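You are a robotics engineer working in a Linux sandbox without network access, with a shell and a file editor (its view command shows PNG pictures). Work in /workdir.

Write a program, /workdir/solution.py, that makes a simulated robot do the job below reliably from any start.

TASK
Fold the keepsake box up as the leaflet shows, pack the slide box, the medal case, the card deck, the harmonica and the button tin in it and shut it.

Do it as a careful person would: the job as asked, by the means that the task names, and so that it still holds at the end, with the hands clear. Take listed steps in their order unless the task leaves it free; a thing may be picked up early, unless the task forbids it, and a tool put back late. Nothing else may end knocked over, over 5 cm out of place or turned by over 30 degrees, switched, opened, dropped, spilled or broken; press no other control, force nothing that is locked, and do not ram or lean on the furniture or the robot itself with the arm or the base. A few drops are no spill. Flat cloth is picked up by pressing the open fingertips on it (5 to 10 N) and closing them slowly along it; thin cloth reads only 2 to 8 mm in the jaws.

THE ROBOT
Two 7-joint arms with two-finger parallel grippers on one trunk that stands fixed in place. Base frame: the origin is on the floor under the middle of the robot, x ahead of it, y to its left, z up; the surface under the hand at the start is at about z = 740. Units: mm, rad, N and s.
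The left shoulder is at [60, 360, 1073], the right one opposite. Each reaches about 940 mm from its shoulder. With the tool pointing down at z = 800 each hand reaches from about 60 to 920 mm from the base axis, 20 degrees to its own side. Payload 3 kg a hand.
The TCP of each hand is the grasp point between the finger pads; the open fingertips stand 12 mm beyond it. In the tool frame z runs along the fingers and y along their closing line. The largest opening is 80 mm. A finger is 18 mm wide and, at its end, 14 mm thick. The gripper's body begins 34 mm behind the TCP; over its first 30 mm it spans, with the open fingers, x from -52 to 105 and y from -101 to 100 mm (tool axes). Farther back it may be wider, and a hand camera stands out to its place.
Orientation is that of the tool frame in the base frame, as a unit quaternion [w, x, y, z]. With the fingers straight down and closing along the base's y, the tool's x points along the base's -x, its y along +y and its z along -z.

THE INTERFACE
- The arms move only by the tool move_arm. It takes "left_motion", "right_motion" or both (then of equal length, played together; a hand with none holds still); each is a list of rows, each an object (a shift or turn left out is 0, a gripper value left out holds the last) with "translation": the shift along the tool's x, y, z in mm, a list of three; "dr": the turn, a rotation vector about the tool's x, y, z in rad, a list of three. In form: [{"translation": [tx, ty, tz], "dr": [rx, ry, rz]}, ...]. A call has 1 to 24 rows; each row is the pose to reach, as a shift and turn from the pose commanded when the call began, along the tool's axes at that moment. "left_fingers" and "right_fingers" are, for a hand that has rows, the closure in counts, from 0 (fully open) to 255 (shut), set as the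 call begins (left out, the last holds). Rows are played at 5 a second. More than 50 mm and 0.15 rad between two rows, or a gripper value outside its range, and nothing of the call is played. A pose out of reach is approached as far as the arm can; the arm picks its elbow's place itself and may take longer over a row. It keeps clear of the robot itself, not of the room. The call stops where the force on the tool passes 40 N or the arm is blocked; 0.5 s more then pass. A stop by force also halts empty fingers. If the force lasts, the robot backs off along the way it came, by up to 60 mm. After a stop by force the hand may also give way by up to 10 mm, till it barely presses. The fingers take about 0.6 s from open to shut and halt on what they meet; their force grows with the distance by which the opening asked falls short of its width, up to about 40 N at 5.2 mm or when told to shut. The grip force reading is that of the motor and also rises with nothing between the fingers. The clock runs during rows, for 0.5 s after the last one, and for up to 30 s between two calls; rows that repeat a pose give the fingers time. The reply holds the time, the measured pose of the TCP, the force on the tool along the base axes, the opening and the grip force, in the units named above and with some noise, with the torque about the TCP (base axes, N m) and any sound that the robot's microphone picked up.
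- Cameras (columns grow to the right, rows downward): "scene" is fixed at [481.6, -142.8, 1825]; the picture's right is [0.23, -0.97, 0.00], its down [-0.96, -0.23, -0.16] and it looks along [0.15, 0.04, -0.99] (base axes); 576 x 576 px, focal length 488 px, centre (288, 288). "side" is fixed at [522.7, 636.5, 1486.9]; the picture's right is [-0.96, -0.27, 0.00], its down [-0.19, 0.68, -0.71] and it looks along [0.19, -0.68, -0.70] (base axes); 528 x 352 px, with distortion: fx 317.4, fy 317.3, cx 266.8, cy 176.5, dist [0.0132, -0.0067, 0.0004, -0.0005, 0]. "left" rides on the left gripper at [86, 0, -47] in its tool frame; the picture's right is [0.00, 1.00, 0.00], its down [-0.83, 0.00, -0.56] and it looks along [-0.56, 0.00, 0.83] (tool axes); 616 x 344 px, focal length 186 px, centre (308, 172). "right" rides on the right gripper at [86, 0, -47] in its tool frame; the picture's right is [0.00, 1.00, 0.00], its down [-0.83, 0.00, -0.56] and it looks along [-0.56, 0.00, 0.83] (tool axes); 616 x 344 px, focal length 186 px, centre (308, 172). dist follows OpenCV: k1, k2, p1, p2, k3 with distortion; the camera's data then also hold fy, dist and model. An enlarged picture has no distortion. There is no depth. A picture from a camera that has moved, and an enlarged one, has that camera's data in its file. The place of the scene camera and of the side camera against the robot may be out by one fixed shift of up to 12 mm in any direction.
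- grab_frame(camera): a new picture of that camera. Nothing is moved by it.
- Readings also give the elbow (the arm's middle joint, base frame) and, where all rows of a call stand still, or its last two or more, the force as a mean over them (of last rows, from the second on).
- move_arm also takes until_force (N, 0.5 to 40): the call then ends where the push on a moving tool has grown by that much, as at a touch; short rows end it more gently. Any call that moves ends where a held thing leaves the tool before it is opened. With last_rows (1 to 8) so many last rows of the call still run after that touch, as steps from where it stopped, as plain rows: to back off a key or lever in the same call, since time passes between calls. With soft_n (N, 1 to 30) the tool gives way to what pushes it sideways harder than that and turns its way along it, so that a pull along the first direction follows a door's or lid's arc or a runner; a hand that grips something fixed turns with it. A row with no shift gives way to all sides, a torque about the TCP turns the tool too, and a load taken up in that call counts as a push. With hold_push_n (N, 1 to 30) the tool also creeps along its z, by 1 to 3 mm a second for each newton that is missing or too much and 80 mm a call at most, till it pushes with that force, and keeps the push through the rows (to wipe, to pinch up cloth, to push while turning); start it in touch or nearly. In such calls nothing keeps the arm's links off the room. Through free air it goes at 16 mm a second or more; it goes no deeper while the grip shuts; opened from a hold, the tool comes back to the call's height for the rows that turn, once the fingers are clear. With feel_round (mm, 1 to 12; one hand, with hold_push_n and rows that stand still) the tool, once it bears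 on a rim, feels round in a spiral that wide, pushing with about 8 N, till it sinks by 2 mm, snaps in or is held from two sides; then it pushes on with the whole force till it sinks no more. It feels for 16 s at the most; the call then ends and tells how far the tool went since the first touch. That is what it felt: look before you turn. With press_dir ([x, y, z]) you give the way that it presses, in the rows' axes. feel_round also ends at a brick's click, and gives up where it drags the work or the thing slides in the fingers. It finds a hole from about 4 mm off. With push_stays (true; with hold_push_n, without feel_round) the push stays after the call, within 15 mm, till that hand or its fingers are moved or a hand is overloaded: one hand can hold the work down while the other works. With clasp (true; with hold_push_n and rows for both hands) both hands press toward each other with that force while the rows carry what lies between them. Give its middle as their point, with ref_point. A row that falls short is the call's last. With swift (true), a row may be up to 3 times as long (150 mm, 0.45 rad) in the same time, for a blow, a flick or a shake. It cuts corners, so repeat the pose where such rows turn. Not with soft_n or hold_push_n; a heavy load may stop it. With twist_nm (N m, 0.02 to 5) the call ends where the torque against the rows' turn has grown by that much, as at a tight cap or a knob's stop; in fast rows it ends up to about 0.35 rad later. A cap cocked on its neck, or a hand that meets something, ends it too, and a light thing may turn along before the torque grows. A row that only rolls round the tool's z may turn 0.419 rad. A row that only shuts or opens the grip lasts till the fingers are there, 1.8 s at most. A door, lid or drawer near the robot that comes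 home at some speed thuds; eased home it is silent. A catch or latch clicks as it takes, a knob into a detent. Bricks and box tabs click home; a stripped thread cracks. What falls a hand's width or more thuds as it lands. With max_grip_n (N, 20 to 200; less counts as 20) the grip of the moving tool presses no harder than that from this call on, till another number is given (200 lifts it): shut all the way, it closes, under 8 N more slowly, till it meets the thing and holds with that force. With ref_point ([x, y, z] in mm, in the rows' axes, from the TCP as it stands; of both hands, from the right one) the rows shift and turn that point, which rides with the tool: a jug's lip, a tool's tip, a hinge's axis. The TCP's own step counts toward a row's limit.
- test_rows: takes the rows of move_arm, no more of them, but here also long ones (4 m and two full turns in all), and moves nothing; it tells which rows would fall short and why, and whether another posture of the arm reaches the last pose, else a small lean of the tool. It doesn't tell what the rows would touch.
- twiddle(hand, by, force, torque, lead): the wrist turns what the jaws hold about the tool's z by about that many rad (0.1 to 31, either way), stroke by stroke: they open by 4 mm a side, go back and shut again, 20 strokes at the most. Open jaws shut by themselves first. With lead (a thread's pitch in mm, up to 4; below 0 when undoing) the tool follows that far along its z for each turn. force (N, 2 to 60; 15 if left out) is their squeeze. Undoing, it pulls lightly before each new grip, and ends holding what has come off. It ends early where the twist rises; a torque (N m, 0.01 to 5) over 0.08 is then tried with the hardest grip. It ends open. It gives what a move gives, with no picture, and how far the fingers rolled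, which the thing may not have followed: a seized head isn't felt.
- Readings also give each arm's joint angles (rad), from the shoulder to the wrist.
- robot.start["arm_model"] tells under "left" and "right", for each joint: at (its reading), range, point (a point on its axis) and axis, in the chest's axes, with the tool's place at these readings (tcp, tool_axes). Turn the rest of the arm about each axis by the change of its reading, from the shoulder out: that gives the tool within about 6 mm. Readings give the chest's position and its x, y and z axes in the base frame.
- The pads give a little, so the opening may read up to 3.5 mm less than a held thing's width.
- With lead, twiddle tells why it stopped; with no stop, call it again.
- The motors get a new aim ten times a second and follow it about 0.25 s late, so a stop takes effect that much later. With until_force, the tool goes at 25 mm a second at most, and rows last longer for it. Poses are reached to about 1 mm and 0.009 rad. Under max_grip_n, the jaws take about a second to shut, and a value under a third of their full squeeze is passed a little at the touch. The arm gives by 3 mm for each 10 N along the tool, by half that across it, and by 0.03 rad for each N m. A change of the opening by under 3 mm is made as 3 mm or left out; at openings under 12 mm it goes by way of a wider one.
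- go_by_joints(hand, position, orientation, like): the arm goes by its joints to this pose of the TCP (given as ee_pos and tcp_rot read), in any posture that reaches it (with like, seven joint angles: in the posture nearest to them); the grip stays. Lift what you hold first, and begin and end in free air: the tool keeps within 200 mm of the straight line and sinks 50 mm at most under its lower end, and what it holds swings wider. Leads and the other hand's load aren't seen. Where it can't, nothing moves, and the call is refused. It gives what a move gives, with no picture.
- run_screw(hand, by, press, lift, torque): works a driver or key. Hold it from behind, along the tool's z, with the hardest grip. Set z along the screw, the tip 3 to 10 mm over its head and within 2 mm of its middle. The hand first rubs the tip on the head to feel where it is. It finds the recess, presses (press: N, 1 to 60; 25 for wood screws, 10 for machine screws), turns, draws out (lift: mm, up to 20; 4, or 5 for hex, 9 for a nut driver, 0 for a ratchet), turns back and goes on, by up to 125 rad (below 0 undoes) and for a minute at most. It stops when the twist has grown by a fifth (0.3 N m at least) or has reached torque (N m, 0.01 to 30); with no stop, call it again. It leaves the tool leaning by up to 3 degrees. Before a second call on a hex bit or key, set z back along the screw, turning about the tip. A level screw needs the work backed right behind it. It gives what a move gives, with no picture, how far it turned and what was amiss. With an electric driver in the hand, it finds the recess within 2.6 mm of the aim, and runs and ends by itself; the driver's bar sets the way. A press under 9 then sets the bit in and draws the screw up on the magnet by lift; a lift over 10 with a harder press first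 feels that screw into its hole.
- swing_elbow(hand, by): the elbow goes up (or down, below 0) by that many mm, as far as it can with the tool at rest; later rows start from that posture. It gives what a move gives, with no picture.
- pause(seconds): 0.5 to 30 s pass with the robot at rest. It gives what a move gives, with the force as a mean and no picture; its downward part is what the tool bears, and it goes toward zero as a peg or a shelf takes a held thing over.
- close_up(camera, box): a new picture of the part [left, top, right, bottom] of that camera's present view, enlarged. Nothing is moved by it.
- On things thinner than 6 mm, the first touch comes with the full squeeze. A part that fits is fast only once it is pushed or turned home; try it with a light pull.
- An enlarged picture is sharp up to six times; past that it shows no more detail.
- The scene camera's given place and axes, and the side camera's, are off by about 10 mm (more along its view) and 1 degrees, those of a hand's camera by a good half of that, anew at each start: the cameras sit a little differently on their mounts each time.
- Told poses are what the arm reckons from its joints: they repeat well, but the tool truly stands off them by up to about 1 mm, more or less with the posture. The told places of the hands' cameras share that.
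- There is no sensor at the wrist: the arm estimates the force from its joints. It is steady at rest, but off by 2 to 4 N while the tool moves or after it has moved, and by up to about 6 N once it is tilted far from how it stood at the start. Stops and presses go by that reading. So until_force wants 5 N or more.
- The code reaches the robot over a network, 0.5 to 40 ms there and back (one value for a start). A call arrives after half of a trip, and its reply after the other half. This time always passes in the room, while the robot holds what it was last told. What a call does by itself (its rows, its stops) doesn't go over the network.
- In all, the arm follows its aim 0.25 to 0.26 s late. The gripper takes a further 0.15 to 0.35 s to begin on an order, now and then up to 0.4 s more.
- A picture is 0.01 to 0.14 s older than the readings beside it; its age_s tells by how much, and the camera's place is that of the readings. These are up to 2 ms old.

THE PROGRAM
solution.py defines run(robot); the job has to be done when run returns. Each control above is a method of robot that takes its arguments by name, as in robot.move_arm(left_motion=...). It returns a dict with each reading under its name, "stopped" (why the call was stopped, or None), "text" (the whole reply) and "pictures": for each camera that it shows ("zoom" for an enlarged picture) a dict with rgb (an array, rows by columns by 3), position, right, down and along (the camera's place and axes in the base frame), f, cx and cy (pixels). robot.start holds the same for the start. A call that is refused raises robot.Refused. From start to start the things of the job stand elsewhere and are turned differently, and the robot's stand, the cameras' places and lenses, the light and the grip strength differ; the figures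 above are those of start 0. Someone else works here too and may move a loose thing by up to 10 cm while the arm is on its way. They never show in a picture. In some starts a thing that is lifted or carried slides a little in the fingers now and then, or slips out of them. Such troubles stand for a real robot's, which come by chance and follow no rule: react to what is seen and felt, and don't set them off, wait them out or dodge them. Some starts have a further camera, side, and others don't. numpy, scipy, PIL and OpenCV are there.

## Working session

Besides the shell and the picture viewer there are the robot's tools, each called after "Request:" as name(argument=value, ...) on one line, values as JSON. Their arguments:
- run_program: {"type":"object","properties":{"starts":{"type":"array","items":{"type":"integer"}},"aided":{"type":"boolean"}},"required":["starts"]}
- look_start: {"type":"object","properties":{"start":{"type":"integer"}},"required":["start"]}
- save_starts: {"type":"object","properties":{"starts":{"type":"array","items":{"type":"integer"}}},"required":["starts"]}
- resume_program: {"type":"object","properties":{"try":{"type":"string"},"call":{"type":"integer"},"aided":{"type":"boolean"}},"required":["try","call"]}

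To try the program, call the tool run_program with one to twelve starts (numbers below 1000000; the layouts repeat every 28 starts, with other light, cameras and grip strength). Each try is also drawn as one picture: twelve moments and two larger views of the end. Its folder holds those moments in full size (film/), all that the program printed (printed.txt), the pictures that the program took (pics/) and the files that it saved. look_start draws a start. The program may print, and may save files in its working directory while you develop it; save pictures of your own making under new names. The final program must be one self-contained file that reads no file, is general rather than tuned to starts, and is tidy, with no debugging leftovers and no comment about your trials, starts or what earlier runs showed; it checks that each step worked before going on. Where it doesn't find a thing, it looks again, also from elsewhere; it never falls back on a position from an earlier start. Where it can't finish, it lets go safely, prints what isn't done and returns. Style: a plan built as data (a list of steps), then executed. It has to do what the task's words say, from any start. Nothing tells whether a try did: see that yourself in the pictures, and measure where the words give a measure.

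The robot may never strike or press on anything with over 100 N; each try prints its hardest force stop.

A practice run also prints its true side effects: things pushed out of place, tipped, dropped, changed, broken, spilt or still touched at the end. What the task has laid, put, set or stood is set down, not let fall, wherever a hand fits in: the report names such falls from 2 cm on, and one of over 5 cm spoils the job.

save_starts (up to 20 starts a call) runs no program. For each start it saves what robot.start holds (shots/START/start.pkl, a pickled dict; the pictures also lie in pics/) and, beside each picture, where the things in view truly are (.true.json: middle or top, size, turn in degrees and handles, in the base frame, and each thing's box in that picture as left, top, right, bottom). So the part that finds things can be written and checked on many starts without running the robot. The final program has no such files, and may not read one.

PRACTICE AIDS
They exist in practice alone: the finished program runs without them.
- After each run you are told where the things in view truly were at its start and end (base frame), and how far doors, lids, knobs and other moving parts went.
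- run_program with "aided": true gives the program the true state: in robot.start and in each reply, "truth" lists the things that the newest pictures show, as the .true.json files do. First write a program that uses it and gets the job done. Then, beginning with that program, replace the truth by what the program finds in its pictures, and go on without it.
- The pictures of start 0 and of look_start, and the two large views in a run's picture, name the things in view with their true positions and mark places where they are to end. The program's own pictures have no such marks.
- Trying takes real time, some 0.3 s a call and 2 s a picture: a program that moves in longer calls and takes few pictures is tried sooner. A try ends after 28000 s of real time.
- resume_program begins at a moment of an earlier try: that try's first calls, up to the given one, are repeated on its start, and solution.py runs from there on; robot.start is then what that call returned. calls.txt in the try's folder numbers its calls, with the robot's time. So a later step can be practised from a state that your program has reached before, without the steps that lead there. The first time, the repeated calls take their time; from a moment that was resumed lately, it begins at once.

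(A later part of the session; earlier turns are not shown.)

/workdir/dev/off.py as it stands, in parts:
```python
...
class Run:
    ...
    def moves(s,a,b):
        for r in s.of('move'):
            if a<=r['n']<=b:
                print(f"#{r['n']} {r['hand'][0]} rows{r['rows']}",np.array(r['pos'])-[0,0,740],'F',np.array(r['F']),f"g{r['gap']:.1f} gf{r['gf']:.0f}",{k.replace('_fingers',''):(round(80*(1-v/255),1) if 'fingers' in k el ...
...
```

```bash
cd /workdir/dev; python3 - <<'E' | sed -E 's/ (nbe|fbe|ffe)=[-0-9na/]+//g' | cut -c1-150
from off import *
r=Run('082_start10'); r.moves(795,803); r.moves(833,841)
r=Run('082_start5'); r.moves(674,681); r.moves(714,723)
E
ls ../runs/082_start10/film | head -20; sed -n '838,843p' ../runs/082_start10/calls.txt | cut -c1-300
```

```text
#795 r rows7 [ 593.1 -210.9   56.7] F [-0.2  1.3 -1.5] g52.7 gf0 {'right': 52.1} T 597 2 -1 FW=42 WT=58 IW=1 nfe=83 FS=87 
#796 r rows9 [ 593.3 -176.8   78.5] F [ 0.5  0.4 -1.1] g52.7 gf0 {'right': 52.1} T 597 2 -1 FW=42 WT=58 IW=1 nfe=83 FS=87 
#797 r rows7 [ 593.8 -144.2   84.5] F [-0.7 -0.5  0.3] g52.7 gf0 {'right': 52.1} T 597 2 -1 FW=51 WT=66 IW=2 nfe=84 FS=86 
#798 r rows6 [ 594.2 -117.2   80.7] F [ 0.8  0.5 -0.1] g52.7 gf0 {'right': 52.1} T 597 2 -1 FW=48 WT=66 IW=1 nfe=83 FS=86 
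#799 r rows3 [ 594.7 -110.2   73.3] F [-2.  -2.4  7. ] g52.7 gf0 {'right': 52.1} T 597 2 -1 FW=46 WT=98 IW=3 nfe=83 FS=86 
#800 r rows3 [594.9 -99.7  76.5] F [-4.8 -6.6 17.7] g34.0 gf0 {'right': 34.8} T 597 2 -1 FW=69 WT=93 IW=2 nfe=87 FS=86 
#801 r rows2 [ 595.1 -100.2   74.9] F [-10.5 -10.5  33.1] g35.6 gf0 {'right': 37.3} T 597 2 -1 FW=67 WT=97 nfe=87 FS=87 
#802 r rows3 [595.3 -98.9  70.8] F [-10.4 -12.9  32. ] g34.0 gf0 {'right': 35.1} T 597 2 -1 FW=65 WT=104 nfe=89 FS=90 
#803 r rows3 [596. -97.  69.] F [ 0.6 -0.3  0.8] g31.1 gf0 {'right': 31.7} T 598 4 -1 FW=62 WT=99 IW=4 nfe=88 FS=90 STOP
#833 r rows7 [ 599.7 -246.1   56. ] F [ 0.4  1.  -2.4] g52.9 gf0 {'right': 52.1} T 601 -30 0 FW=42 WT=59 IW=1 NS=86 nfe=83 FS=90 
#834 r rows9 [ 599.3 -211.3   78.5] F [ 1.7  2.4 -2.1] g52.9 gf0 {'right': 52.1} T 601 -31 0 FW=42 WT=59 IW=1 nfe=83 FS=90 
#835 r rows7 [ 599.6 -178.3   84.4] F [3.4 1.3 0.6] g52.9 gf0 {'right': 52.1} T 601 -31 0 FW=51 WT=66 IW=1 nfe=84 FS=90 
#836 r rows6 [ 599.4 -150.9   80.3] F [ 0.7 -0.6  0.5] g52.9 gf0 {'right': 52.1} T 601 -31 0 FW=60 WT=76 IW=3 nfe=86 FS=90 
#837 r rows3 [ 599.7 -144.3   73.2] F [-2.3 -2.3  6.7] g52.9 gf0 {'right': 52.1} T 601 -31 0 FW=61 WT=84 IW=4 nfe=86 FS=90 
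#838 r rows3 [ 599.6 -131.7   73.6] F [-2.  -2.8 12.6] g34.0 gf0 {'right': 34.8} T 601 -31 0 FW=85 WT=69 IW=2 nfe=89 FS=90 
#839 r rows2 [ 599.8 -131.7   73.4] F [-7.3 -3.9 32.2] g34.3 gf0 {'right': 37.3} T 601 -31 0 FW=84 WT=69 IW=2 nfe=89 FS=90 
#840 r rows3 [ 600.  -129.1   72.3] F [-8.9 -4.3 36.2] g34.8 gf0 {'right': 35.1} T 601 -31 0 FW=84 WT=75 IW=2 nfe=89 FS=90 
#841 r rows3 [ 601.4 -129.3   72.2] F [1.6 0.8 2.3] g31.9 gf0 {'right': 31.7} T 602 -27 0 FW=79 WT=78 IW=2 nfe=88 FS=90 STOP
#674 r rows7 [ 586.7 -211.3   56.9] F [ 1.4 -2.3  2.4] g50.2 gf0 {'right': 52.1} T 593 3 -2 FW=45 WT=62 IW=1 NS=91 nfe=88 FS=91 
#675 r rows9 [ 587.4 -177.2   79.5] F [-1.2 -1.9  2.2] g50.2 gf0 {'right': 52.1} T 593 3 -2 FW=45 WT=62 IW=1 nfe=88 FS=91 
#676 r rows7 [ 587.8 -144.9   85.9] F [-0.5 -2.7  2. ] g53.2 gf0 {'right': 52.1} T 593 3 -2 FW=50 WT=65 IW=1 nfe=88 FS=91 
#677 r rows6 [ 588.3 -117.    80.6] F [ 0.1 -2.7  1.8] g53.6 gf0 {'right': 52.1} T 593 3 -2 FW=48 WT=63 IW=2 nfe=88 FS=91 
#678 r rows3 [ 588.9 -109.7   73.8] F [-2.1 -3.2  6.4] g53.2 gf0 {'right': 52.1} T 593 3 -2 FW=48 WT=95 IW=3 nfe=88 FS=91 
#679 r rows3 [589.1 -99.8  76.4] F [-5.2 -8.9 18.5] g34.6 gf0 {'right': 34.8} T 594 3 -2 FW=69 WT=89 IW=2 nfe=89 FS=91 
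#680 r rows2 [ 588.9 -100.5   74. ] F [-13.  -13.7  33.5] g36.9 gf0 {'right': 37.3} T 594 3 -2 FW=66 WT=103 IW=1 nfe=88 FS=91 
#681 r rows3 [ 590.6 -100.8   75.3] F [ 2.  -4.9  5.3] g37.6 gf0 {'right': 35.1} T 595 7 -1 FW=60 WT=88 IW=2 nfe=88 FS=91 STOP
#714 r rows7 [ 602.2 -243.1   55.9] F [-0.9 -1.4  1.3] g52.8 gf0 {'right': 52.1} T 603 -28 0 FW=41 WT=62 IW=2 NS=92 nfe=88 FS=91 
#715 r rows9 [ 602.3 -208.6   78.6] F [-1.9 -1.5  2.7] g52.8 gf0 {'right': 52.1} T 603 -28 0 FW=41 WT=62 IW=2 nfe=88 FS=91 
#716 r rows7 [ 601.8 -175.1   85.1] F [-1.  -0.5  0.3] g52.8 gf0 {'right': 52.1} T 603 -28 0 FW=51 WT=65 IW=2 nfe=89 FS=91 
#717 r rows6 [ 601.3 -148.5   80.3] F [-0.3 -1.9  2.5] g52.8 gf0 {'right': 52.1} T 603 -28 0 FW=47 WT=65 IW=1 NS=92 nfe=88 
#718 r rows3 [ 601.9 -140.8   73. ] F [-1.4 -4.7  8.8] g52.8 gf0 {'right': 52.1} T 603 -28 0 FW=47 WT=98 IW=3 NS=92 nfe=88 
#719 r rows3 [ 602.2 -131.3   75.4] F [-6.  -9.7 17.9] g34.6 gf0 {'right': 34.8} T 603 -28 0 FW=68 WT=93 IW=2 NS=92 nfe=89 
#720 r rows2 [ 602.  -132.8   73.3] F [-13.  -13.6  32.8] g36.5 gf0 {'right': 37.3} T 603 -28 0 FW=64 WT=105 NS=92 nfe=89 
#721 r rows3 [ 602.6 -131.9   69.3] F [-10.4 -15.4  30.1] g34.6 gf1 {'right': 35.1} T 603 -28 0 FW=62 WT=106 NS=92 nfe=89 
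#722 r rows3 [ 602.4 -129.7   66.9] F [ -9.8 -14.4  33.4] g32.7 gf3 {'right': 31.7} T 603 -28 0 FW=63 WT=107 IW=-1 NS=92 nfe=89 
#723 r rows2 [ 603.6 -128.5   66. ] F [-0.9 -2.6  5.6] g42.2 gf0 {'right': 28.9} T 604 -26 0 FW=62 WT=103 IW=4 nfe=89 FS=91 STOP
00_0s.png
01_40s.png
02_93s.png
03_130s.png
04_182s.png
05_283s.png
06_393s.png
07_603s.png
08_709s.png
09_828s.png
10_1024s.png
11_1184s.png
838 1176.0 s move_arm
839 1176.9 s move_arm
840 1178.0 s move_arm
841 1178.9 s move_arm
842 1180.0 s move_arm
843 1181.7 s move_arm
```

```bash
cd /workdir; ls; ls src dev; wc -l src/*.py; cat src/a_base.py src/b_model.py
```

```text
__pycache__
dev
pics
runs
shots
solution.py
src
start0
tmp
dev:
b.sh
e1.py
e10.py
e11.py
e12.py
e13.py
e14.py
e15.py
e16.py
e17.py
e18.py
e19.py
e2.py
e20.py
e21.py
e22.py
e23.py
e24.py
e25.py
e26.py
e27.py
e28.py
e29.py
e3.py
e30.py
e31.py
e4.py
e5.py
e6.py
e7.py
e8.py
e9.py
ed.py
fold.py
kin.py
last.sh
lib.py
mk.py
mock.py
mont.py
off.py
trace.py
wrap.py

src:
a_base.py
b_model.py
c_vision.py
d_things.py
e_pinch.py
f_job.py
g_fold.py
  243 src/a_base.py
  124 src/b_model.py
  239 src/c_vision.py
  107 src/d_things.py
  161 src/e_pinch.py
  379 src/f_job.py
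  389 src/g_fold.py
 1642 total
"""Fold the keepsake box, pack the five keepsakes in it and shut it.

Lengths are in mm, angles in degrees, forces in N. All is worked out for a blank whose lid
lies to the robot's left; for one that lies the other way round, the room is mirrored.

The blank's own frame has its origin on the table under the middle of the base, x across the
blank (away from the robot) and y along it, from the front wall to the lid.
"""
from collections import namedtuple

import cv2
import numpy as np
from scipy.spatial.transform import Rotation

TABLE = 740.0
HANDS = ('left', 'right')
OTHER = {'left': 'right', 'right': 'left'}
SIDE = {'left': 1, 'right': -1}
SHOULDER = {hand: np.array([60.0, 360.0 * SIDE[hand], 1073.0]) for hand in HANDS}
REACH = 775.0                       # from the shoulder, in plan, with the fingers on the table
DOWN = np.diag([-1.0, 1.0, -1.0])   # fingers down, closing along y, camera toward the robot
UP = np.array([0.0, 0.0, 1.0])
TIP = 11.7                          # the fingertips' end, beyond the TCP
FINGER = 13.5                       # a fingertip's thickness
HALF_FINGER = 8.75                  # half its width


class Stopped(Exception):
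    """A move ended short of its goal."""


class GiveUp(Exception):
    """A step could not be done."""


def turn(axis, angle):
    """The rotation by angle about a unit axis."""
    x, y, z = axis
    cross = np.array([[0, -z, y], [z, 0, -x], [-y, x, 0]], float)
    angle = np.radians(angle)
    return np.eye(3) + np.sin(angle) * cross + (1 - np.cos(angle)) * cross @ cross


def rx(angle):
    return turn((1, 0, 0), angle)


def ry(angle):
    return turn((0, 1, 0), angle)


def rz(angle):
    return turn((0, 0, 1), angle)


def unit(angle):
    return np.array([np.cos(np.radians(angle)), np.sin(np.radians(angle))])


def heading(vector):
    return float(np.degrees(np.arctan2(vector[1], vector[0])))


def wrap(angle, period=360.0):
    return (angle + period / 2) % period - period / 2


def reach(hand, point):
    return float(np.linalg.norm((np.asarray(point)[:2] - SHOULDER[hand][:2])))


def tip_pose(point, rotation, x=0.0, y=0.0):
    """The pose that brings the point (x, y) of the plane of the fingertips to point."""
    return np.asarray(point, float) - rotation @ [x, y, TIP], rotation


def raised(pose, height):
    return pose[0] + UP * height, pose[1]


# ---------------------------------------------------------------------------------- the arms

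class Arms:
    """Moves the hands to poses (position, rotation) given in the base frame."""

    def __init__(self, robot):
        self.robot = robot
        self.reply = robot.start
        self.flip = np.eye(3)
        self.name = {hand: hand for hand in HANDS}
        self.aim = {hand: self.pose(hand) for hand in HANDS}
        self.clicks = 0

    def mirror(self):
        """From now on, see the room mirrored left to right."""
        self.flip = np.diag([1.0, -1.0, 1.0])
        self.name = OTHER
        old = self.aim
        self.aim = {OTHER[hand]: (self.flip @ p, self.flip @ r @ self.flip) for hand, (p, r) in old.items()}

    def read(self, hand, what):
        return self.reply[f'{self.name[hand]}_{what}']

    def pose(self, hand):
        w, x, y, z = self.read(hand, 'tcp_rot')
        rotation = Rotation.from_quat([x, y, z, w]).as_matrix()
        return self.flip @ self.read(hand, 'ee_pos'), self.flip @ rotation @ self.flip

    def force(self, hand):
        return self.flip @ self.read(hand, 'contact_force')

    def gap(self, hand):
        return self.read(hand, 'finger_gap')

    def call(self, control, **options):
        self.reply = getattr(self.robot, control)(**options)
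        self.clicks += str(self.reply.get('heard', '')).count('click')

    def pause(self, seconds):
        self.call('pause', seconds=seconds)

    def picture(self, hand):
        """A picture from the hand at rest in free air."""
        self.pause(0.5)
        self.aim[hand] = self.pose(hand)
        return self.robot.grab_frame(camera=self.name[hand])['pictures'][self.name[hand]]

    def play(self, hand, poses, gap=None, **options):
        """One call of move_arm, with a row for each pose."""
        name = self.name[hand]
        if gap is not None:
            options[f'{name}_fingers'] = int(round(255 * (1 - np.clip(gap, 0, 80) / 80)))
        for _ in range(4):
            origin, axes = self.aim[hand]
            rows = [{'translation': (self.flip @ axes.T @ (p - origin)).tolist(),
                     'dr': Rotation.from_matrix(self.flip @ axes.T @ r @ self.flip).as_rotvec().tolist()}
                    for p, r in poses]
            self.call('move_arm', **{f'{name}_motion': rows}, **options)
            why = self.reply['stopped']
            if not why and any(key.startswith(name) and 'out of reach' in key for key in self.reply):
                why = 'out of reach'
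            if not why:
                self.aim[hand] = poses[-1]
                return
            here = self.aim[hand] = self.pose(hand)
            if 'held thing left' not in why:
                break
            nearest = np.argmin([np.linalg.norm(p - here[0]) + 100 * np.linalg.norm(r - here[1]) for p, r in poses])
            poses = poses[nearest:]
        raise Stopped(why)

    def move(self, hand, poses, gap=None, step=40.0, swing=7.5, **options):
        """Go through the poses in straight lines, in rows of at most step mm and swing degrees."""
        rows = []
        p0, r0 = self.aim[hand]
        for p, r in poses:
            spin = Rotation.from_matrix(r0.T @ r).as_rotvec()
            span = max(np.linalg.norm(p - p0) / step, np.degrees(np.linalg.norm(spin)) / swing)
            count = max(1, int(np.ceil(span - 1e-6)))
            for part in np.arange(1, count + 1) / count:
                rows.append((p0 + (p - p0) * part, r0 @ Rotation.from_rotvec(spin * part).as_matrix()))
            p0, r0 = p, r
        for first in range(0, len(rows), 24):
            self.play(hand, rows[first:first + 24], gap, **options)

    def shift(self, hand, offset, gap=None, **options):
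        p, r = self.aim[hand]
        self.move(hand, [(p + offset, r)], gap, **options)

    def grip(self, hand, gap, rows=4, **options):
        """Open or shut the fingers. A jolt as they meet something is no reason to stop."""
        pose = self.aim[hand]
        try:
            self.play(hand, [pose] * rows, gap, **options)
        except Stopped:
            self.play(hand, [pose] * rows, gap, **options)

    def touch(self, hand, pose, force=7):
        """Go slowly to pose; True if the hand met something on the way."""
        try:
            self.move(hand, [pose], step=5, until_force=force)
        except Stopped:
            return True
        return False

    def inward(self, hand):
        way = (SHOULDER[hand] - self.aim[hand][0]) * [1, 1, 0]
        return way / np.linalg.norm(way)

    def trim(self, hand, wanted, limit):
        """The shift that brings the force on the tool toward wanted, given how the arm yields."""
        shift = (self.force(hand) - wanted) * [0.13, 0.13, 0.3]
        shift -= 0.22 * shift[2] * self.inward(hand)
        return shift * min(1.0, limit / (np.linalg.norm(shift) + 1e-9))

    def bear(self, hand, wanted, limit=3.5, steps=12):
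        """Sink in small steps till the force on the tool is as wanted."""
        for _ in range(steps):
            if self.force(hand)[2] > wanted[2] - 2:
                return
            self.shift(hand, self.trim(hand, wanted, limit))

    def keep_pressing(self, hand, force):
        """Press down on what lies just under the fingertips, till the hand is moved again."""
        way = 0.15 * self.inward(hand) - UP
        way = self.flip @ self.aim[hand][1].T @ way / np.linalg.norm(way)
        self.play(hand, [self.aim[hand]] * 8, hold_push_n=force, press_dir=way.tolist(), push_stays=True)

    def rise(self, hand, height, gap=None):
        """Go straight up out of a contact."""
        self.shift(hand, UP * height, gap)
        self.aim[hand] = self.pose(hand)

    def lift(self, hand, height, gap=None):
        """Rise till the TCP is at least height above the table."""
        rise = TABLE + height - self.aim[hand][0][2]
        if rise > 1:
            self.shift(hand, UP * rise, gap)

    def travel(self, hand, pose, gap=None, height=105.0):
        """Go to pose over the top of everything, turning the wrist by way of its middle."""
        p0, r0 = self.aim[hand]
        p1, r1 = pose
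        way = []
        if p0[2] < TABLE + height - 1:
            self.lift(hand, height)
            p0 = self.aim[hand][0]
        above = np.append(p1[:2], max(p1[2], TABLE + height))
        start, end = heading(-r0[:, 0]), heading(-r1[:, 0])
        if abs(end - start) > 130:
            way.append(((p0 + above) / 2, rz((start + end) / 2) @ DOWN))
        way.append((above, r1))
        if above[2] > p1[2]:
            way.append(pose)
        self.move(hand, way, gap)

    def park(self, hand):
        """Wait to the side, where the other arm has room."""
        pose = np.array([350.0, 410.0 * SIDE[hand], TABLE + 230]), DOWN
        if np.linalg.norm(self.aim[hand][0] - pose[0]) > 5:
            self.travel(hand, pose, height=130)


# --------------------------------------------------------------------------------- the blank

Panel = namedtuple('Panel', 'parent hinge out length pieces')     # the pieces are convex outlines


def both_halves(half):
    return half + [(-x, y) for x, y in reversed(half)]


def cut_blank():
    """The panels of the flat blank, each after the one that it hangs on."""
    def strip(parent, start, end, half_widths, *more):
        outline = both_halves(list(zip(half_widths, (start, end))))
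        return Panel(parent, (0, start), (0, np.sign(end)), abs(end - start), [outline, *more])

    tabs = [[(s * 38, -212), (s * 73, -212), (s * 73, -217), (s * 38, -217)] for s in (-1, 1)]
    panels = {
        'base': Panel(None, None, None, None, [both_halves([(101.6, -106.5), (101.6, 106.5)])]),
        'front wall': strip('base', -106.5, -157.6, (101.6, 101.6)),
        'wall top': strip('front wall', -157.6, -164.1, (98.8, 98.8)),
        'inner wall': strip('wall top', -164.1, -214.0, (99.0, 96.2), *tabs),
        'back wall': strip('base', 106.5, 157.6, (101.6, 101.6)),
        'lid': strip('back wall', 157.6, 360.5, (97.0, 97.0)),
        'flap': strip('lid', 360.5, 404.6, (93.0, 80.5)),
    }
    for name, s in (('near', -1), ('far', 1)):
        side = [(101.6, -103.2), (153.0, -103.2), (153.0, 103.2), (101.6, 103.2)]
        panels[f'{name} side'] = Panel('base', (s * 101.6, 0), (s, 0), 51.4, [[(s * x, y) for x, y in side]])
        for end, e in (('front', -1), ('back', 1)):
            ear = [(104.8, 103.2), (150.8, 103.2), (150.8, 144.0), (140.5, 163.0), (104.8, 163.0)]
            panels[f'{name} {end} ear'] = Panel(f'{name} side', (s * 127, e * 103.2), (0, e), 59.8,
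                                                [[(s * x, e * y) for x, y in ear]])
        wing = [(97.0, 163.0), (114.0, 171.5), (129.0, 190.0), (140.2, 212.0), (140.2, 338.5), (97.0, 355.5)]
        panels[f'{name} wing'] = Panel('lid', (s * 97, 240), (s, 0), 43.2, [[(s * x, y) for x, y in wing]])
    return panels


PANELS = cut_blank()
HINGES = [name for name, panel in PANELS.items() if panel.parent]
INDEX = {name: 3 + i for i, name in enumerate(HINGES)}     # a state is x, y, yaw and the hinges' angles
HALF_CARD = 1.5


def rim(outline, spacing=9.0):
    """Points round a panel's outline, the outline's direction at each, and which are corners."""
    corners = np.array([(x, y, 0.0) for x, y in outline])
    points, ways, is_corner = [], [], []
    for a, b in zip(corners, np.roll(corners, -1, axis=0)):
        length = np.linalg.norm(b - a)
        count = max(2, int(round(length / spacing)))
        points += [a + (b - a) * i / count for i in range(count)]
        ways += [(b - a) / length] * count
        is_corner += [True] + [False] * (count - 1)
    return np.array(points), np.array(ways), np.array(is_corner)


RIMS = [(i, rim(outline)) for i, panel in enumerate(PANELS.values()) for outline in panel.pieces]
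RIM_POINT, RIM_WAY, RIM_CORNER = (np.concatenate(part) for part in zip(*(parts for _, parts in RIMS)))
RIM_PANEL = np.concatenate([np.full(len(parts[0]), i) for i, parts in RIMS])
RIM_PARTS = np.split(np.arange(len(RIM_POINT)), np.cumsum([len(parts[0]) for _, parts in RIMS])[:-1])


def unfold(state):
    """Where each panel lies: its rotation and its offset, as two arrays."""
    placed = {'base': (rz(state[2]), np.array([state[0], state[1], TABLE + HALF_CARD]))}
    for name in HINGES:
        panel = PANELS[name]
        rotation, offset = placed[panel.parent]
        angle = state[INDEX[name]]
        if angle:
            fold = turn((panel.out[1], -panel.out[0], 0), angle)
            hinge = np.array([*panel.hinge, 0.0])
            rotation, offset = rotation @ fold, offset + rotation @ (hinge - fold @ hinge)
        placed[name] = rotation, offset
    return tuple(np.array(part) for part in zip(*placed.values()))


def place(frames, points, panels):
    rotations, offsets = frames
    return np.einsum('nij,nj->ni', rotations[panels], points) + offsets[panels]


def faces(state):
    """The rim points of the card's lower and upper faces."""
    frames = unfold(state)
    middle = place(frames, RIM_POINT, RIM_PANEL)
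    normal = HALF_CARD * frames[0][RIM_PANEL, :, 2]
    return np.stack([middle - normal, middle + normal])


def distance_to_blank(points, pose):
    """The least distance, in plan, from the points to a flat blank at pose."""
    local = (points - pose[:2]) @ rz(pose[2])[:2, :2]
    return min(np.linalg.norm(np.maximum(abs(local - middle) - half, 0), axis=1).min()
               for middle, half in (((0, 0), (153, 160)), ((0, 257), (140, 93)), ((0, 93.5), (97, 309.5))))


class Blank:
    """What is known of the blank: where it lies and how far each crease is bent."""

    def __init__(self):
        self.state = np.zeros(3 + len(HINGES))

    def __getitem__(self, hinge):
        return float(self.state[INDEX[hinge]])

    def __setitem__(self, hinge, angle):
        self.state[INDEX[hinge]] = angle

    @property
    def yaw(self):
        return float(self.state[2])

    @property
    def axes(self):
        return rz(self.yaw)

    def point(self, x, y, z=0.0):
        return np.array([self.state[0], self.state[1], TABLE]) + self.axes @ [x, y, z]

    def local(self, points):
        return (points - self.point(0, 0)) @ self.axes
```

```bash
cd /workdir; cat src/e_pinch.py src/f_job.py
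```

```text
# ------------------------------------------------------------ raising a panel with one hand

SET = 0.587     # a crease springs back to this share of the angle that it was held at


class Crease:
    """Where a panel's crease lies, and the poses of a hand that closes across it."""

    def __init__(self, blank, name, hand):
        panel = PANELS[name]
        hinge, self.length, self.angle = panel.hinge, panel.length, blank[name]
        if name == 'inner wall':
            hinge, self.length, self.angle = (0, -161), 52.5, self.angle + blank['wall top']
        self.origin = blank.point(*hinge)
        self.out = blank.axes @ [*panel.out, 0]
        self.level = blank.axes @ rz(-90 * SIDE[hand] if panel.out[0] else 0) @ DOWN
        self.outer = np.sign(self.level[:, 1] @ self.out)

    def point(self, out, height):
        return self.origin + self.out * out + UP * height

    def tilted(self, tilt):
        """The hand's rotation with the outer finger raised by tilt."""
        return turn(np.cross(self.out, UP), tilt) @ self.level

    def pose(self, heel, gap, tilt):
        """The pose with the inner fingertip's far corner at heel."""
        return tip_pose(heel, self.tilted(tilt), y=-self.outer * (gap / 2 + FINGER))

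    def above(self, out, height):
        return tip_pose(self.point(out, height), self.level)

    def pinch_for(self, angle, inside, most_tilt):
        """The gap and tilt at which the outer finger holds the panel at angle."""
        along, normal = unit(angle), unit(angle - 90)
        hinge = np.array([inside, -HALF_CARD]) + HALF_CARD * normal
        contact = hinge + (self.length - 6) * along
        width = np.sqrt(contact @ contact - 17.5 ** 2)
        tilt = heading(contact) - heading((width, 17.5))
        if tilt > most_tilt or angle > 90:
            tilt = most_tilt
            pad = 17.5 if angle < 90 + tilt else 0.0
            width = (hinge @ normal - pad * unit(tilt + 90) @ normal) / (unit(tilt) @ normal)
        return float(np.clip(width - FINGER, 0, 80)), tilt + 1


class Pinch:
    """A hand astride a crease: the inner fingertip holds the blank down, the outer one lifts the panel."""

    def __init__(self, arms, hand, crease, gain):
        self.arms, self.hand, self.crease, self.gain = arms, hand, crease, gain
        self.heel = self.zero = self.tilt = self.width = self.asked = None

    @property
    def gap(self):
        return self.arms.gap(self.hand)

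    @property
    def force(self):
        return self.arms.force(self.hand) - self.zero

    @property
    def squeeze(self):
        """The force between the outer pad and the panel's edge."""
        load = np.array([self.force @ self.crease.out, self.force[2]]) @ unit(self.tilt)
        return self.gain * (self.gap - self.asked) + load / 2

    def trim(self, press, pull, limit=2.5):
        return self.arms.trim(self.hand, self.zero + press * UP + pull * self.crease.out, limit)

    def put(self, tilt, width, ask=None, shift=0.0, rows=2, hold=0):
        """Tilt about the heel while the gap becomes width; ask is the gap to order."""
        poses = [self.crease.pose(self.heel + shift * part, self.width + (width - self.width) * part,
                                  self.tilt + (tilt - self.tilt) * part) for part in np.arange(1, rows + 1) / rows]
        self.tilt, self.width, self.heel = tilt, width, self.heel + shift
        self.asked = self.asked if ask is None else ask
        self.arms.play(self.hand, poses + poses[-1:] * hold, ask)

    def land(self, inside, gap, tilt):
        self.heel, self.tilt, self.width, self.asked = self.crease.point(-inside, 8), tilt, gap, gap
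        low = self.crease.pose(self.heel, gap, tilt)
        self.arms.move(self.hand, [raised(low, 45), raised(low, 12), low], gap)
        self.zero = self.arms.force(self.hand)
        self.put(tilt, gap, shift=-5.5 * UP)
        for _ in range(5):
            if self.force[2] > 3.5:
                break
            self.put(tilt, gap, shift=-1.5 * UP)

    def close(self, squeeze, shift):
        more = (squeeze - self.squeeze) / self.gain + self.gap - self.asked
        self.put(self.tilt, self.gap - 0.4, self.gap - max(3.1, more), shift, hold=1)

    def leave(self):
        self.arms.aim[self.hand] = self.arms.pose(self.hand)
        self.arms.shift(self.hand, 10 * UP)
        self.arms.rise(self.hand, 55, gap=80)

    def climb(self, press=27, pull=2):
        """Squeeze the edge of a low panel with the outer pad and tilt the hand, so that friction lifts it."""
        length, angle = self.crease.length, self.crease.angle
        edge = length * unit(angle)[0] + HALF_CARD * unit(angle)[1]
        inside = min(88.5 - edge, 50)
        span = inside + edge - FINGER
        self.land(inside, min(80, span + 5), -1.6)
        self.put(self.tilt, span, span - 2.5, hold=2)
        for _ in range(4):
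            if self.force[2] > press - 4:
                break
            self.put(self.tilt, self.gap, shift=self.trim(press, pull, 4))
        self.close(10, self.trim(press, pull))
        self.put(2, self.gap, shift=self.trim(press, pull), rows=3)
        inside = self.gap + FINGER - edge
        on_pad = np.clip(length * unit(angle)[1] - 3, -1, 16)

        def span_at(tilt):
            height = on_pad + HALF_CARD + inside * unit(tilt)[1]
            return inside * unit(tilt)[0] + np.sqrt(max(length ** 2 - height ** 2, 0))

        def lost(least):
            return self.squeeze < least and on_pad < 9

        for tilt in (5, 8, 11, 14, 17, 20, 22.5, 25, 27.5, 30):
            slack = span_at(self.tilt) - span_at(tilt)
            wanted = np.interp(tilt, [6, 14, 24], [16, 13, 8] if on_pad < 7 else [12, 10, 6]) + 0.85 * self.gain * slack
            for _ in range(3):
                if self.squeeze > wanted - 2:
                    break
                self.close(wanted, self.trim(press, pull))
                if not lost(3.5):
                    break
            if lost(2.5) or self.gap < 36:
                break
            self.put(tilt, self.gap - slack, shift=self.trim(press, pull), rows=3)
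            if lost(2.5):
                break
        if not lost(2.5):
            self.arms.pause(4)
        for _ in range(3):
            wider = min(80, self.gap + 8)
            self.put(self.tilt, wider - 1.5, wider, self.trim(press - 8, 0), rows=3)

    def sweep(self, goal, press=16):
        """Hook the outer finger under a raised panel and close the hand till the panel is at goal."""
        length, angle = self.crease.length, self.crease.angle - 4
        inside, most_tilt = length + 10, 22
        if length * unit(angle)[0] > 32 or goal < 126:
            inside, most_tilt, goal = min(50, 86 - length * unit(angle)[0]), 30, min(goal, 124)
        gap, tilt = self.crease.pinch_for(angle, inside, most_tilt)
        self.land(inside, min(80, gap + 10), max(tilt - 4, -1))
        self.put(self.tilt, self.width, shift=self.trim(press, 0, 4))
        for bent in np.linspace(angle + 6, goal, int((goal - angle) / 12) + 2):
            gap, tilt = self.crease.pinch_for(bent, inside, most_tilt)
            self.put(tilt, gap, gap + (press * unit(tilt)[1] / 2 - 4) / self.gain, self.trim(press, 1), rows=3)
        self.arms.pause(4)
        for share in (0.85, 0.7, 0.55):
            gap, _ = self.crease.pinch_for(goal * share, inside, most_tilt)
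            self.put(self.tilt, gap + 3, gap + 5, self.trim(press - 5, 0), rows=3)
        return goal


# ----------------------------------------------------------------------------------- the job

GOOD_FIT = 0.6      # this share of the blank's silhouette has to fit the picture
GRID = np.stack(np.meshgrid(np.arange(380.0, 1000, 5), np.arange(-760.0, 760, 5), indexing='ij'), axis=-1)


class Bench:
    """Seeing what lies on the table, and moving it about."""

    def __init__(self, robot):
        self.arms = Arms(robot)
        self.cameras = {hand: Camera() for hand in HANDS}
        self.gain = {}                  # of each gripper, in N for each mm that it falls short
        self.blank = Blank()
        self.work = Blank()             # where the blank is to lie while it is folded
        self.bare = np.zeros(GRID.shape[:2], bool)
        self.edge = None                # the x of the table's front edge
        self.places = {}                # of the keepsakes: x, y and yaw
        self.packed = set()
        self.held = None                # the hand and the keepsake in it
        self.holder = None              # the hand that presses the blank down

    def view(self, hand):
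        picture = self.arms.picture(hand)
        load = ()
        if self.held and self.held[0] == hand:
            load = (body(self.held[1], (0, 0, 0), -TABLE - 9 - TIP, 8) - [0, 0, 4]) * [1, 1, -1]
        return View(picture, self.cameras[hand], self.arms.flip, self.arms.pose(hand), self.arms.gap(hand), load)

    def overviews(self, x=500.0, y=250.0, height=320.0):
        for hand in HANDS:
            self.arms.travel(hand, (np.array([x, y * SIDE[hand], TABLE + height]), DOWN), gap=0)
        return [self.view(hand) for hand in HANDS]

    # ---- the blank

    def find_blank(self):
        for spot in ((500, 250, 320), (580, 300, 290), (450, 220, 340)):
            state, share = search_blank(self.overviews(*spot), self.blank.state)
            if share > 0.2:
                break
        else:
            raise GiveUp('the blank is not to be seen')
        for hand in HANDS:
            self.gain[hand] = float(np.clip(self.arms.read(hand, 'finger_force') / 8.2, 2, 5))
        if abs(state[2]) > 90 and not self.places:
            self.arms.mirror()
            self.cameras = {hand: self.cameras[OTHER[hand]] for hand in HANDS}
            self.gain = {hand: self.gain[OTHER[hand]] for hand in HANDS}
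            state[1:3] = -state[1], wrap(180 - state[2])
        self.blank.state = state

    def tune_camera(self, hand):
        """Work out how the hand's camera really sits, from high and low looks at the flat blank."""
        camera = self.cameras[hand]
        for _ in range(3):
            self.arms.park(OTHER[hand])
            views = []
            for yaw, x, y, height in ((0, -20, -110, 230), (75, 0, -90, 150), (90, -90, -30, 85), (0, -50, 110, 110),
                                      (-75, 0, 100, 150), (-90, -90, -30, 85)):
                spot = self.blank.point(x, 70 + (100 + y) * SIDE[hand], height)
                self.arms.travel(hand, (self.within_reach(hand, spot), rz(yaw * SIDE[hand]) @ DOWN), gap=0, height=85)
                views.append(self.view(hand))
            state, _ = coarse_pose(views, self.blank.state, 16, 3)
            for view in views:
                view.balance(state)
            for _ in range(3):
                state, share = fine_fit(views, state, pose_doubt(), camera)
            if share > 0.8:
                self.blank.state = state
                return
            camera.mount = np.zeros(6)
            self.find_blank()
        raise GiveUp(f'the pictures of the {hand} camera do not agree')

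    def measure(self, views, spans=None):
        """Fit the blank to the views; spans gives the hinges that have moved, each with its possible range."""
        spans = spans or {}
        doubt = pose_doubt() + np.where(self.blank.state != 0, 2.0, 0.0)
        doubt[[INDEX[hinge] for hinge in spans]] = 12.0
        fits = []
        for step in (0, 8, 40):
            state = self.blank.state
            if step:
                state, _ = coarse_pose(views, state, step, 2 if step < 10 else 4)
            for hinge, span in spans.items():
                state = coarse_angle(views, state, hinge, *span)
            fits.append(fine_fit(views, state, doubt))
            if fits[-1][1] > 0.85:
                break
        state, share = max(fits, key=lambda fit: fit[1])
        if share > GOOD_FIT:
            self.blank.state = state
        return share > GOOD_FIT

    def look(self, hand, poses, spans=None, gap=None):
        """Measure the blank from the poses that poses() gives for it, and end at the last of them."""
        for attempt in range(5):
            before = self.blank.state.copy()
            views = []
            for point, rotation in poses():
                self.arms.travel(hand, (self.within_reach(hand, point), rotation), gap, height=80)
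                views.append(self.view(hand))
            if self.measure(views, spans):
                change = abs(self.blank.state - before)
                if max(change[:2]) < 15 and change[2] < 4:
                    return
            else:
                self.look_again(hand, spans, attempt)
        raise GiveUp('the blank is lost from sight')

    def look_again(self, hand, spans, attempt):
        """Look for the blank from higher up."""
        spot = self.blank.point(-80, 160 if hand == 'left' else 0, 220 + 30 * attempt)
        self.arms.travel(hand, (self.within_reach(hand, spot), DOWN))
        views = [self.view(hand)]
        if not self.measure(views, spans):
            state, share = search_blank(views, self.blank.state)
            if share > 0.3:
                self.blank.state = state

    def hover(self, x, y, height, yaw=0.0):
        """The pose with the fingertips at this point of the blank's frame, pointing down."""
        return tip_pose(self.blank.point(x, y, height), self.blank.axes @ rz(yaw) @ DOWN)

    def off_place(self):
        """How far the blank is from its work place."""
        return max(np.linalg.norm(self.blank.point(0, y) - self.work.point(0, y)) for y in (-100, 250))

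    def drag(self, hand, handle, thickness, leeway):
        """Draw the blank to its work place by a wall; handle() gives the hand's pose astride that wall."""
        arms, blank = self.arms, self.blank
        for _ in range(5):
            if self.off_place() < leeway:
                return
            self.clear_way()
            arms.park(OTHER[hand])
            self.look(hand, lambda: [raised(handle(), 80)], gap=36)
            if self.off_place() < leeway or any(self.in_the_way(*item) for item in self.places.items()):
                continue
            p, r = handle()
            arms.move(hand, [(p - 40 * r[:, 2], r)])
            if not arms.touch(hand, (p, r), 9):
                arms.grip(hand, 0, rows=6, max_grip_n=20)
                if abs(arms.gap(hand) - thickness) < 3:
                    blank.state[:3] = self.work.state[:3]
                    arms.move(hand, [handle()], step=12, swing=2)
                arms.grip(hand, 36, max_grip_n=200)
            arms.shift(hand, -40 * arms.aim[hand][1][:, 2])
            self.look(hand, lambda: [raised(handle(), 80)])
        raise GiveUp('the blank cannot be drawn to where the hands reach it')

    def settle(self, leeway=12.0):
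        """Bring the blank back to its work place by the near side wall."""
        hand = self.hand_for(self.blank.point(-100, 0))

        def handle():
            crease = Crease(self.blank, 'near side', hand)
            out, height = 38 * unit(crease.angle)
            return crease.point(out, HALF_CARD + height), crease.tilted(crease.angle - 90)

        self.drag(hand, handle, 3.5, leeway)

    def hold_down(self, hand, x, y, force=25):
        """Keep the blank down with the shut fingers of one hand."""
        yaw = -90 if hand == 'left' else 0
        self.look(hand, lambda: [self.hover(x, y, 115, yaw)], gap=0)
        self.arms.move(hand, [self.hover(x, y, 15, yaw), self.hover(x, y, 5, yaw)])
        self.holder = hand
        self.arms.keep_pressing(hand, force)

    def release(self):
        if self.holder:
            hand, self.holder = self.holder, None
            self.arms.rise(hand, 110)

    # ---- the keepsakes

    def survey(self):
        """Find the table's edge, its bare parts and the keepsakes, and choose the work place."""
        for spot in ((540, 300, 300), (650, 400, 260), (560, 220, 220)):
            views = self.overviews(*spot)
            for view in views:
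                pixels, seen = view.project(np.insert(GRID, 2, TABLE, axis=-1))
                self.bare |= seen & (view.sample(view.table, pixels) > 0.9)
            self.edge = float(GRID[np.argmax(self.bare.sum(axis=1) > 30), 0, 0])
            for name in THINGS:
                if name not in self.places:
                    self.sight(name, views, self.on_table)
            if len(self.places) == len(THINGS):
                return self.choose_work_place()
        raise GiveUp('not found: ' + ', '.join(name for name in THINGS if name not in self.places))

    def choose_work_place(self):
        self.work.state[:2] = max(600.0, self.edge + 85), -30.0

    def on_table(self, point):
        return self.edge < point[0] < 1050 and abs(point[1]) < 720

    def floor_at(self, point):
        """How high over the table a keepsake lies there."""
        x, y, _ = self.blank.local(np.array([*point[:2], TABLE]))
        return 3.0 if abs(x) < 100 and -105 < y < 360 else 0.0

    def sight(self, name, views, allowed, floor=0.0):
        """Note where the views show the keepsake; False if they do not."""
        best = 0.0
        for view in views:
            pose, fit = find_thing(view, name, self.blank.state, self.edge, allowed, floor)
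            if fit > 0.4 and fit - np.linalg.norm(pose[:2] - view.origin[:2]) / 2000 > best:
                best = fit - np.linalg.norm(pose[:2] - view.origin[:2]) / 2000
                self.places[name] = pose
        return best > 0

    def seek(self, name):
        """Look for a keepsake that is not where it was."""
        last = self.places[name]
        hand = self.hand_for(last)
        spots = [(last[0] - 60, np.clip(last[1], -420, 420), 200), (540, 300 * SIDE[hand], 300),
                 (*self.blank.point(-70, 0)[:2], 220), (640, 400 * SIDE[hand], 260), (540, -150 * SIDE[hand], 300)]
        self.arms.park(OTHER[hand])
        for x, y, height in spots:
            self.arms.travel(hand, (self.within_reach(hand, (max(x, 450), y, TABLE + height), 740), DOWN), gap=0)
            if self.sight(name, [self.view(hand)], self.on_table):
                return
        raise GiveUp(f'the {name} is lost from sight')

    @staticmethod
    def hand_for(point):
        return 'left' if point[1] > 40 else 'right'

    @staticmethod
    def within_reach(hand, point, most=REACH - 10):
        way = np.array(point[:2]) - SHOULDER[hand][:2]
        return np.append(SHOULDER[hand][:2] + way * min(1.0, most / np.linalg.norm(way)), point[2])

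    def room_round(self, points, name):
        """The least distance from the points to any keepsake but the named one."""
        return min(np.linalg.norm(points[:, None] - footprint(other, place), axis=2).min()
                   for other, place in self.places.items() if other != name)

    def in_the_way(self, name, place):
        """Whether the blank, on its way to the work place, or the hands there would meet the keepsake."""
        if name in self.packed:
            return False
        points = footprint(name, place)
        now, goal = self.blank.state[:3], self.work.state[:3]
        gaps = [distance_to_blank(points, now + (goal - now) * part) for part in np.linspace(0, 1, 9)]
        by_handle = np.linalg.norm(points - self.blank.point(-160, 0)[:2], axis=1).min() < 35
        return gaps[-1] < 30 or min(gaps) < min(12, gaps[0] - 3) or by_handle

    def spare_place(self, hand, name):
        """The nearest bare place for the keepsake that is out of the way, and not by an end of the table."""
        cells = int(radius(name) + 15) // 5
        roomy = cv2.erode(np.uint8(self.bare), cv2.getStructuringElement(cv2.MORPH_ELLIPSE, (2 * cells + 1,) * 2))
        spots = GRID[::3, ::3][roomy[::3, ::3] > 0]
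        low, high = GRID[0, np.flatnonzero(self.bare.sum(axis=0) > 20)[[0, -1]], 1]
        by_end = np.maximum(0, 115 - np.minimum(spots[:, 1] - low, high - spots[:, 1]))
        for spot in spots[np.argsort(np.linalg.norm(spots - self.places[name][:2], axis=1) + 20 * by_end)]:
            if not 380 < reach(hand, spot) < 740 or spot[1] * SIDE[hand] > 600:
                continue
            place = np.array([*spot, 0.0])
            points = footprint(name, place)
            if (distance_to_blank(points, self.work.state) > 50 and distance_to_blank(points, self.blank.state) > 35
                    and not self.in_the_way(name, place) and self.room_round(points, name) > 35):
                return place
        raise GiveUp(f'there is no room to put the {name} aside')

    def clear_way(self):
        """Put aside the keepsakes that lie where the blank is to be folded."""
        for name in THINGS:
            for _ in range(4):
                if not self.in_the_way(name, self.places[name]):
                    break
                hand = self.approach(name)
                place = self.spare_place(hand, name)
                if self.take(hand, name):
                    self.put_down(hand, name, place, clearance=28)

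    def grasp_pose(self, hand, name, place, floor):
        yaw = wrap(place[2], 180)
        if is_round(name) and not floor:
            def room(yaw):
                fingers = place[:2] + np.outer([-42, 42], unit(yaw + 90))
                return min(self.room_round(fingers, name), 25) - abs(yaw) / 100
            yaw = max(range(-90, 91, 30), key=room)
        if abs(yaw) > 80:
            yaw = wrap(yaw + 90 * SIDE[hand], 180) - 90 * SIDE[hand]
        return tip_pose([place[0], place[1], TABLE + floor + 9], rz(yaw) @ DOWN)

    def approach(self, name):
        """Bring a hand over the keepsake, ready to take it, and return that hand."""
        arms = self.arms
        for _ in range(8):
            place = self.places[name]
            hand, floor = self.hand_for(place), self.floor_at(place)
            arms.park(OTHER[hand])
            far = reach(hand, place) > REACH
            if far:
                pose = self.within_reach(hand, (*place[:2], TABLE + 120), 750), rz(heading(place - SHOULDER[hand])) @ DOWN
            else:
                pose = raised(self.grasp_pose(hand, name, place, floor), 90)
            arms.travel(hand, pose, gap=min(80, THINGS[name].width + 18))
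            if not self.sight(name, [self.view(hand)], lambda spot: np.linalg.norm(spot - place[:2]) < 130, floor):
                self.seek(name)
            elif far and reach(hand, self.places[name]) > REACH:
                self.draw_near(hand, name)
            elif not far:
                change = self.places[name] - place
                if np.linalg.norm(change[:2]) < 15 and abs(wrap(change[2], 180)) < 10:
                    return hand
        raise GiveUp(f'the {name} cannot be reached')

    def draw_near(self, hand, name):
        """Slide a keepsake into reach with a fingertip on its top."""
        arms, place = self.arms, self.places[name]
        distance, bearing = reach(hand, place), heading(place - SHOULDER[hand])

        def goal(swerve):
            ways = place[:2] - np.outer(np.arange(5, 260, 5), unit(bearing + swerve))
            path = ways[:np.argmax([reach(hand, way) < REACH - 25 for way in ways]) + 1]
            room = min(self.room_round(path, name), distance_to_blank(path, self.blank.state) + 30)
            return min(room, radius(name) + 30) - abs(swerve) / 10, path[-1]

        end = max((goal(swerve) for swerve in range(-45, 46, 15)), key=lambda option: option[0])[1]
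        rotation = rz(bearing) @ ry(-np.clip((distance - 770) / 3.3, 8, 35)) @ DOWN
        pose = tip_pose([*place[:2], TABLE + THINGS[name].height], rotation, x=HALF_FINGER)
        arms.move(hand, [(pose[0] + 80 * UP + 30 * arms.inward(hand), rotation), raised(pose, 15), raised(pose, 3)], gap=0)
        arms.bear(hand, arms.force(hand) + 12 * UP, steps=5)
        arms.shift(hand, np.append(end - place[:2], 0), step=8)
        arms.rise(hand, 60)
        self.places[name] = np.append(end, place[2])

    def holds(self, hand, name):
        return abs(self.arms.gap(hand) - THINGS[name].width + 1) < 5

    def take(self, hand, name):
        """Grip the keepsake that the hand hovers over; False if that failed."""
        arms, place = self.arms, self.places[name]
        pose = self.grasp_pose(hand, name, place, self.floor_at(place))
        if abs(wrap(heading(pose[1][:, 0]) - heading(arms.aim[hand][1][:, 0]))) > 90:
            pose = pose[0], rz(180) @ pose[1]
        arms.move(hand, [raised(pose, 50), raised(pose, 22)])
        if not arms.touch(hand, pose, 9):
            arms.grip(hand, 0, rows=6, max_grip_n=20)
            if self.holds(hand, name):
                self.held = hand, name
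                return True
            arms.grip(hand, min(80, arms.gap(hand) + 15), max_grip_n=200)
        arms.rise(hand, 70)
        return False

    def lower(self, hand, name, pose):
        """Set the held keepsake down at pose and let go; False if it came to rest on something else."""
        arms = self.arms
        arms.touch(hand, raised(pose, -1), 7)
        if arms.pose(hand)[0][2] > pose[0][2] + 8:
            arms.shift(hand, 20 * UP)
            return False
        arms.grip(hand, arms.gap(hand) + 7.5, max_grip_n=200)
        self.held = None
        arms.move(hand, [raised(pose, 25), raised(pose, 100)], step=25)
        return True

    def put_down(self, hand, name, place, clearance):
        """Carry the held keepsake to a place on the table."""
        pose = self.grasp_pose(hand, name, place, 0.0)
        self.arms.travel(hand, raised(pose, clearance), height=clearance + 9 + TIP)
        if not self.holds(hand, name):
            self.held = None
            self.seek(name)
        elif self.lower(hand, name, pose):
            self.places[name] = place
            if not self.sight(name, [self.view(hand)], lambda spot: np.linalg.norm(spot - place[:2]) < 100):
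                self.seek(name)
        else:
            raise Stopped(f'the {name} does not come down on the table')
```

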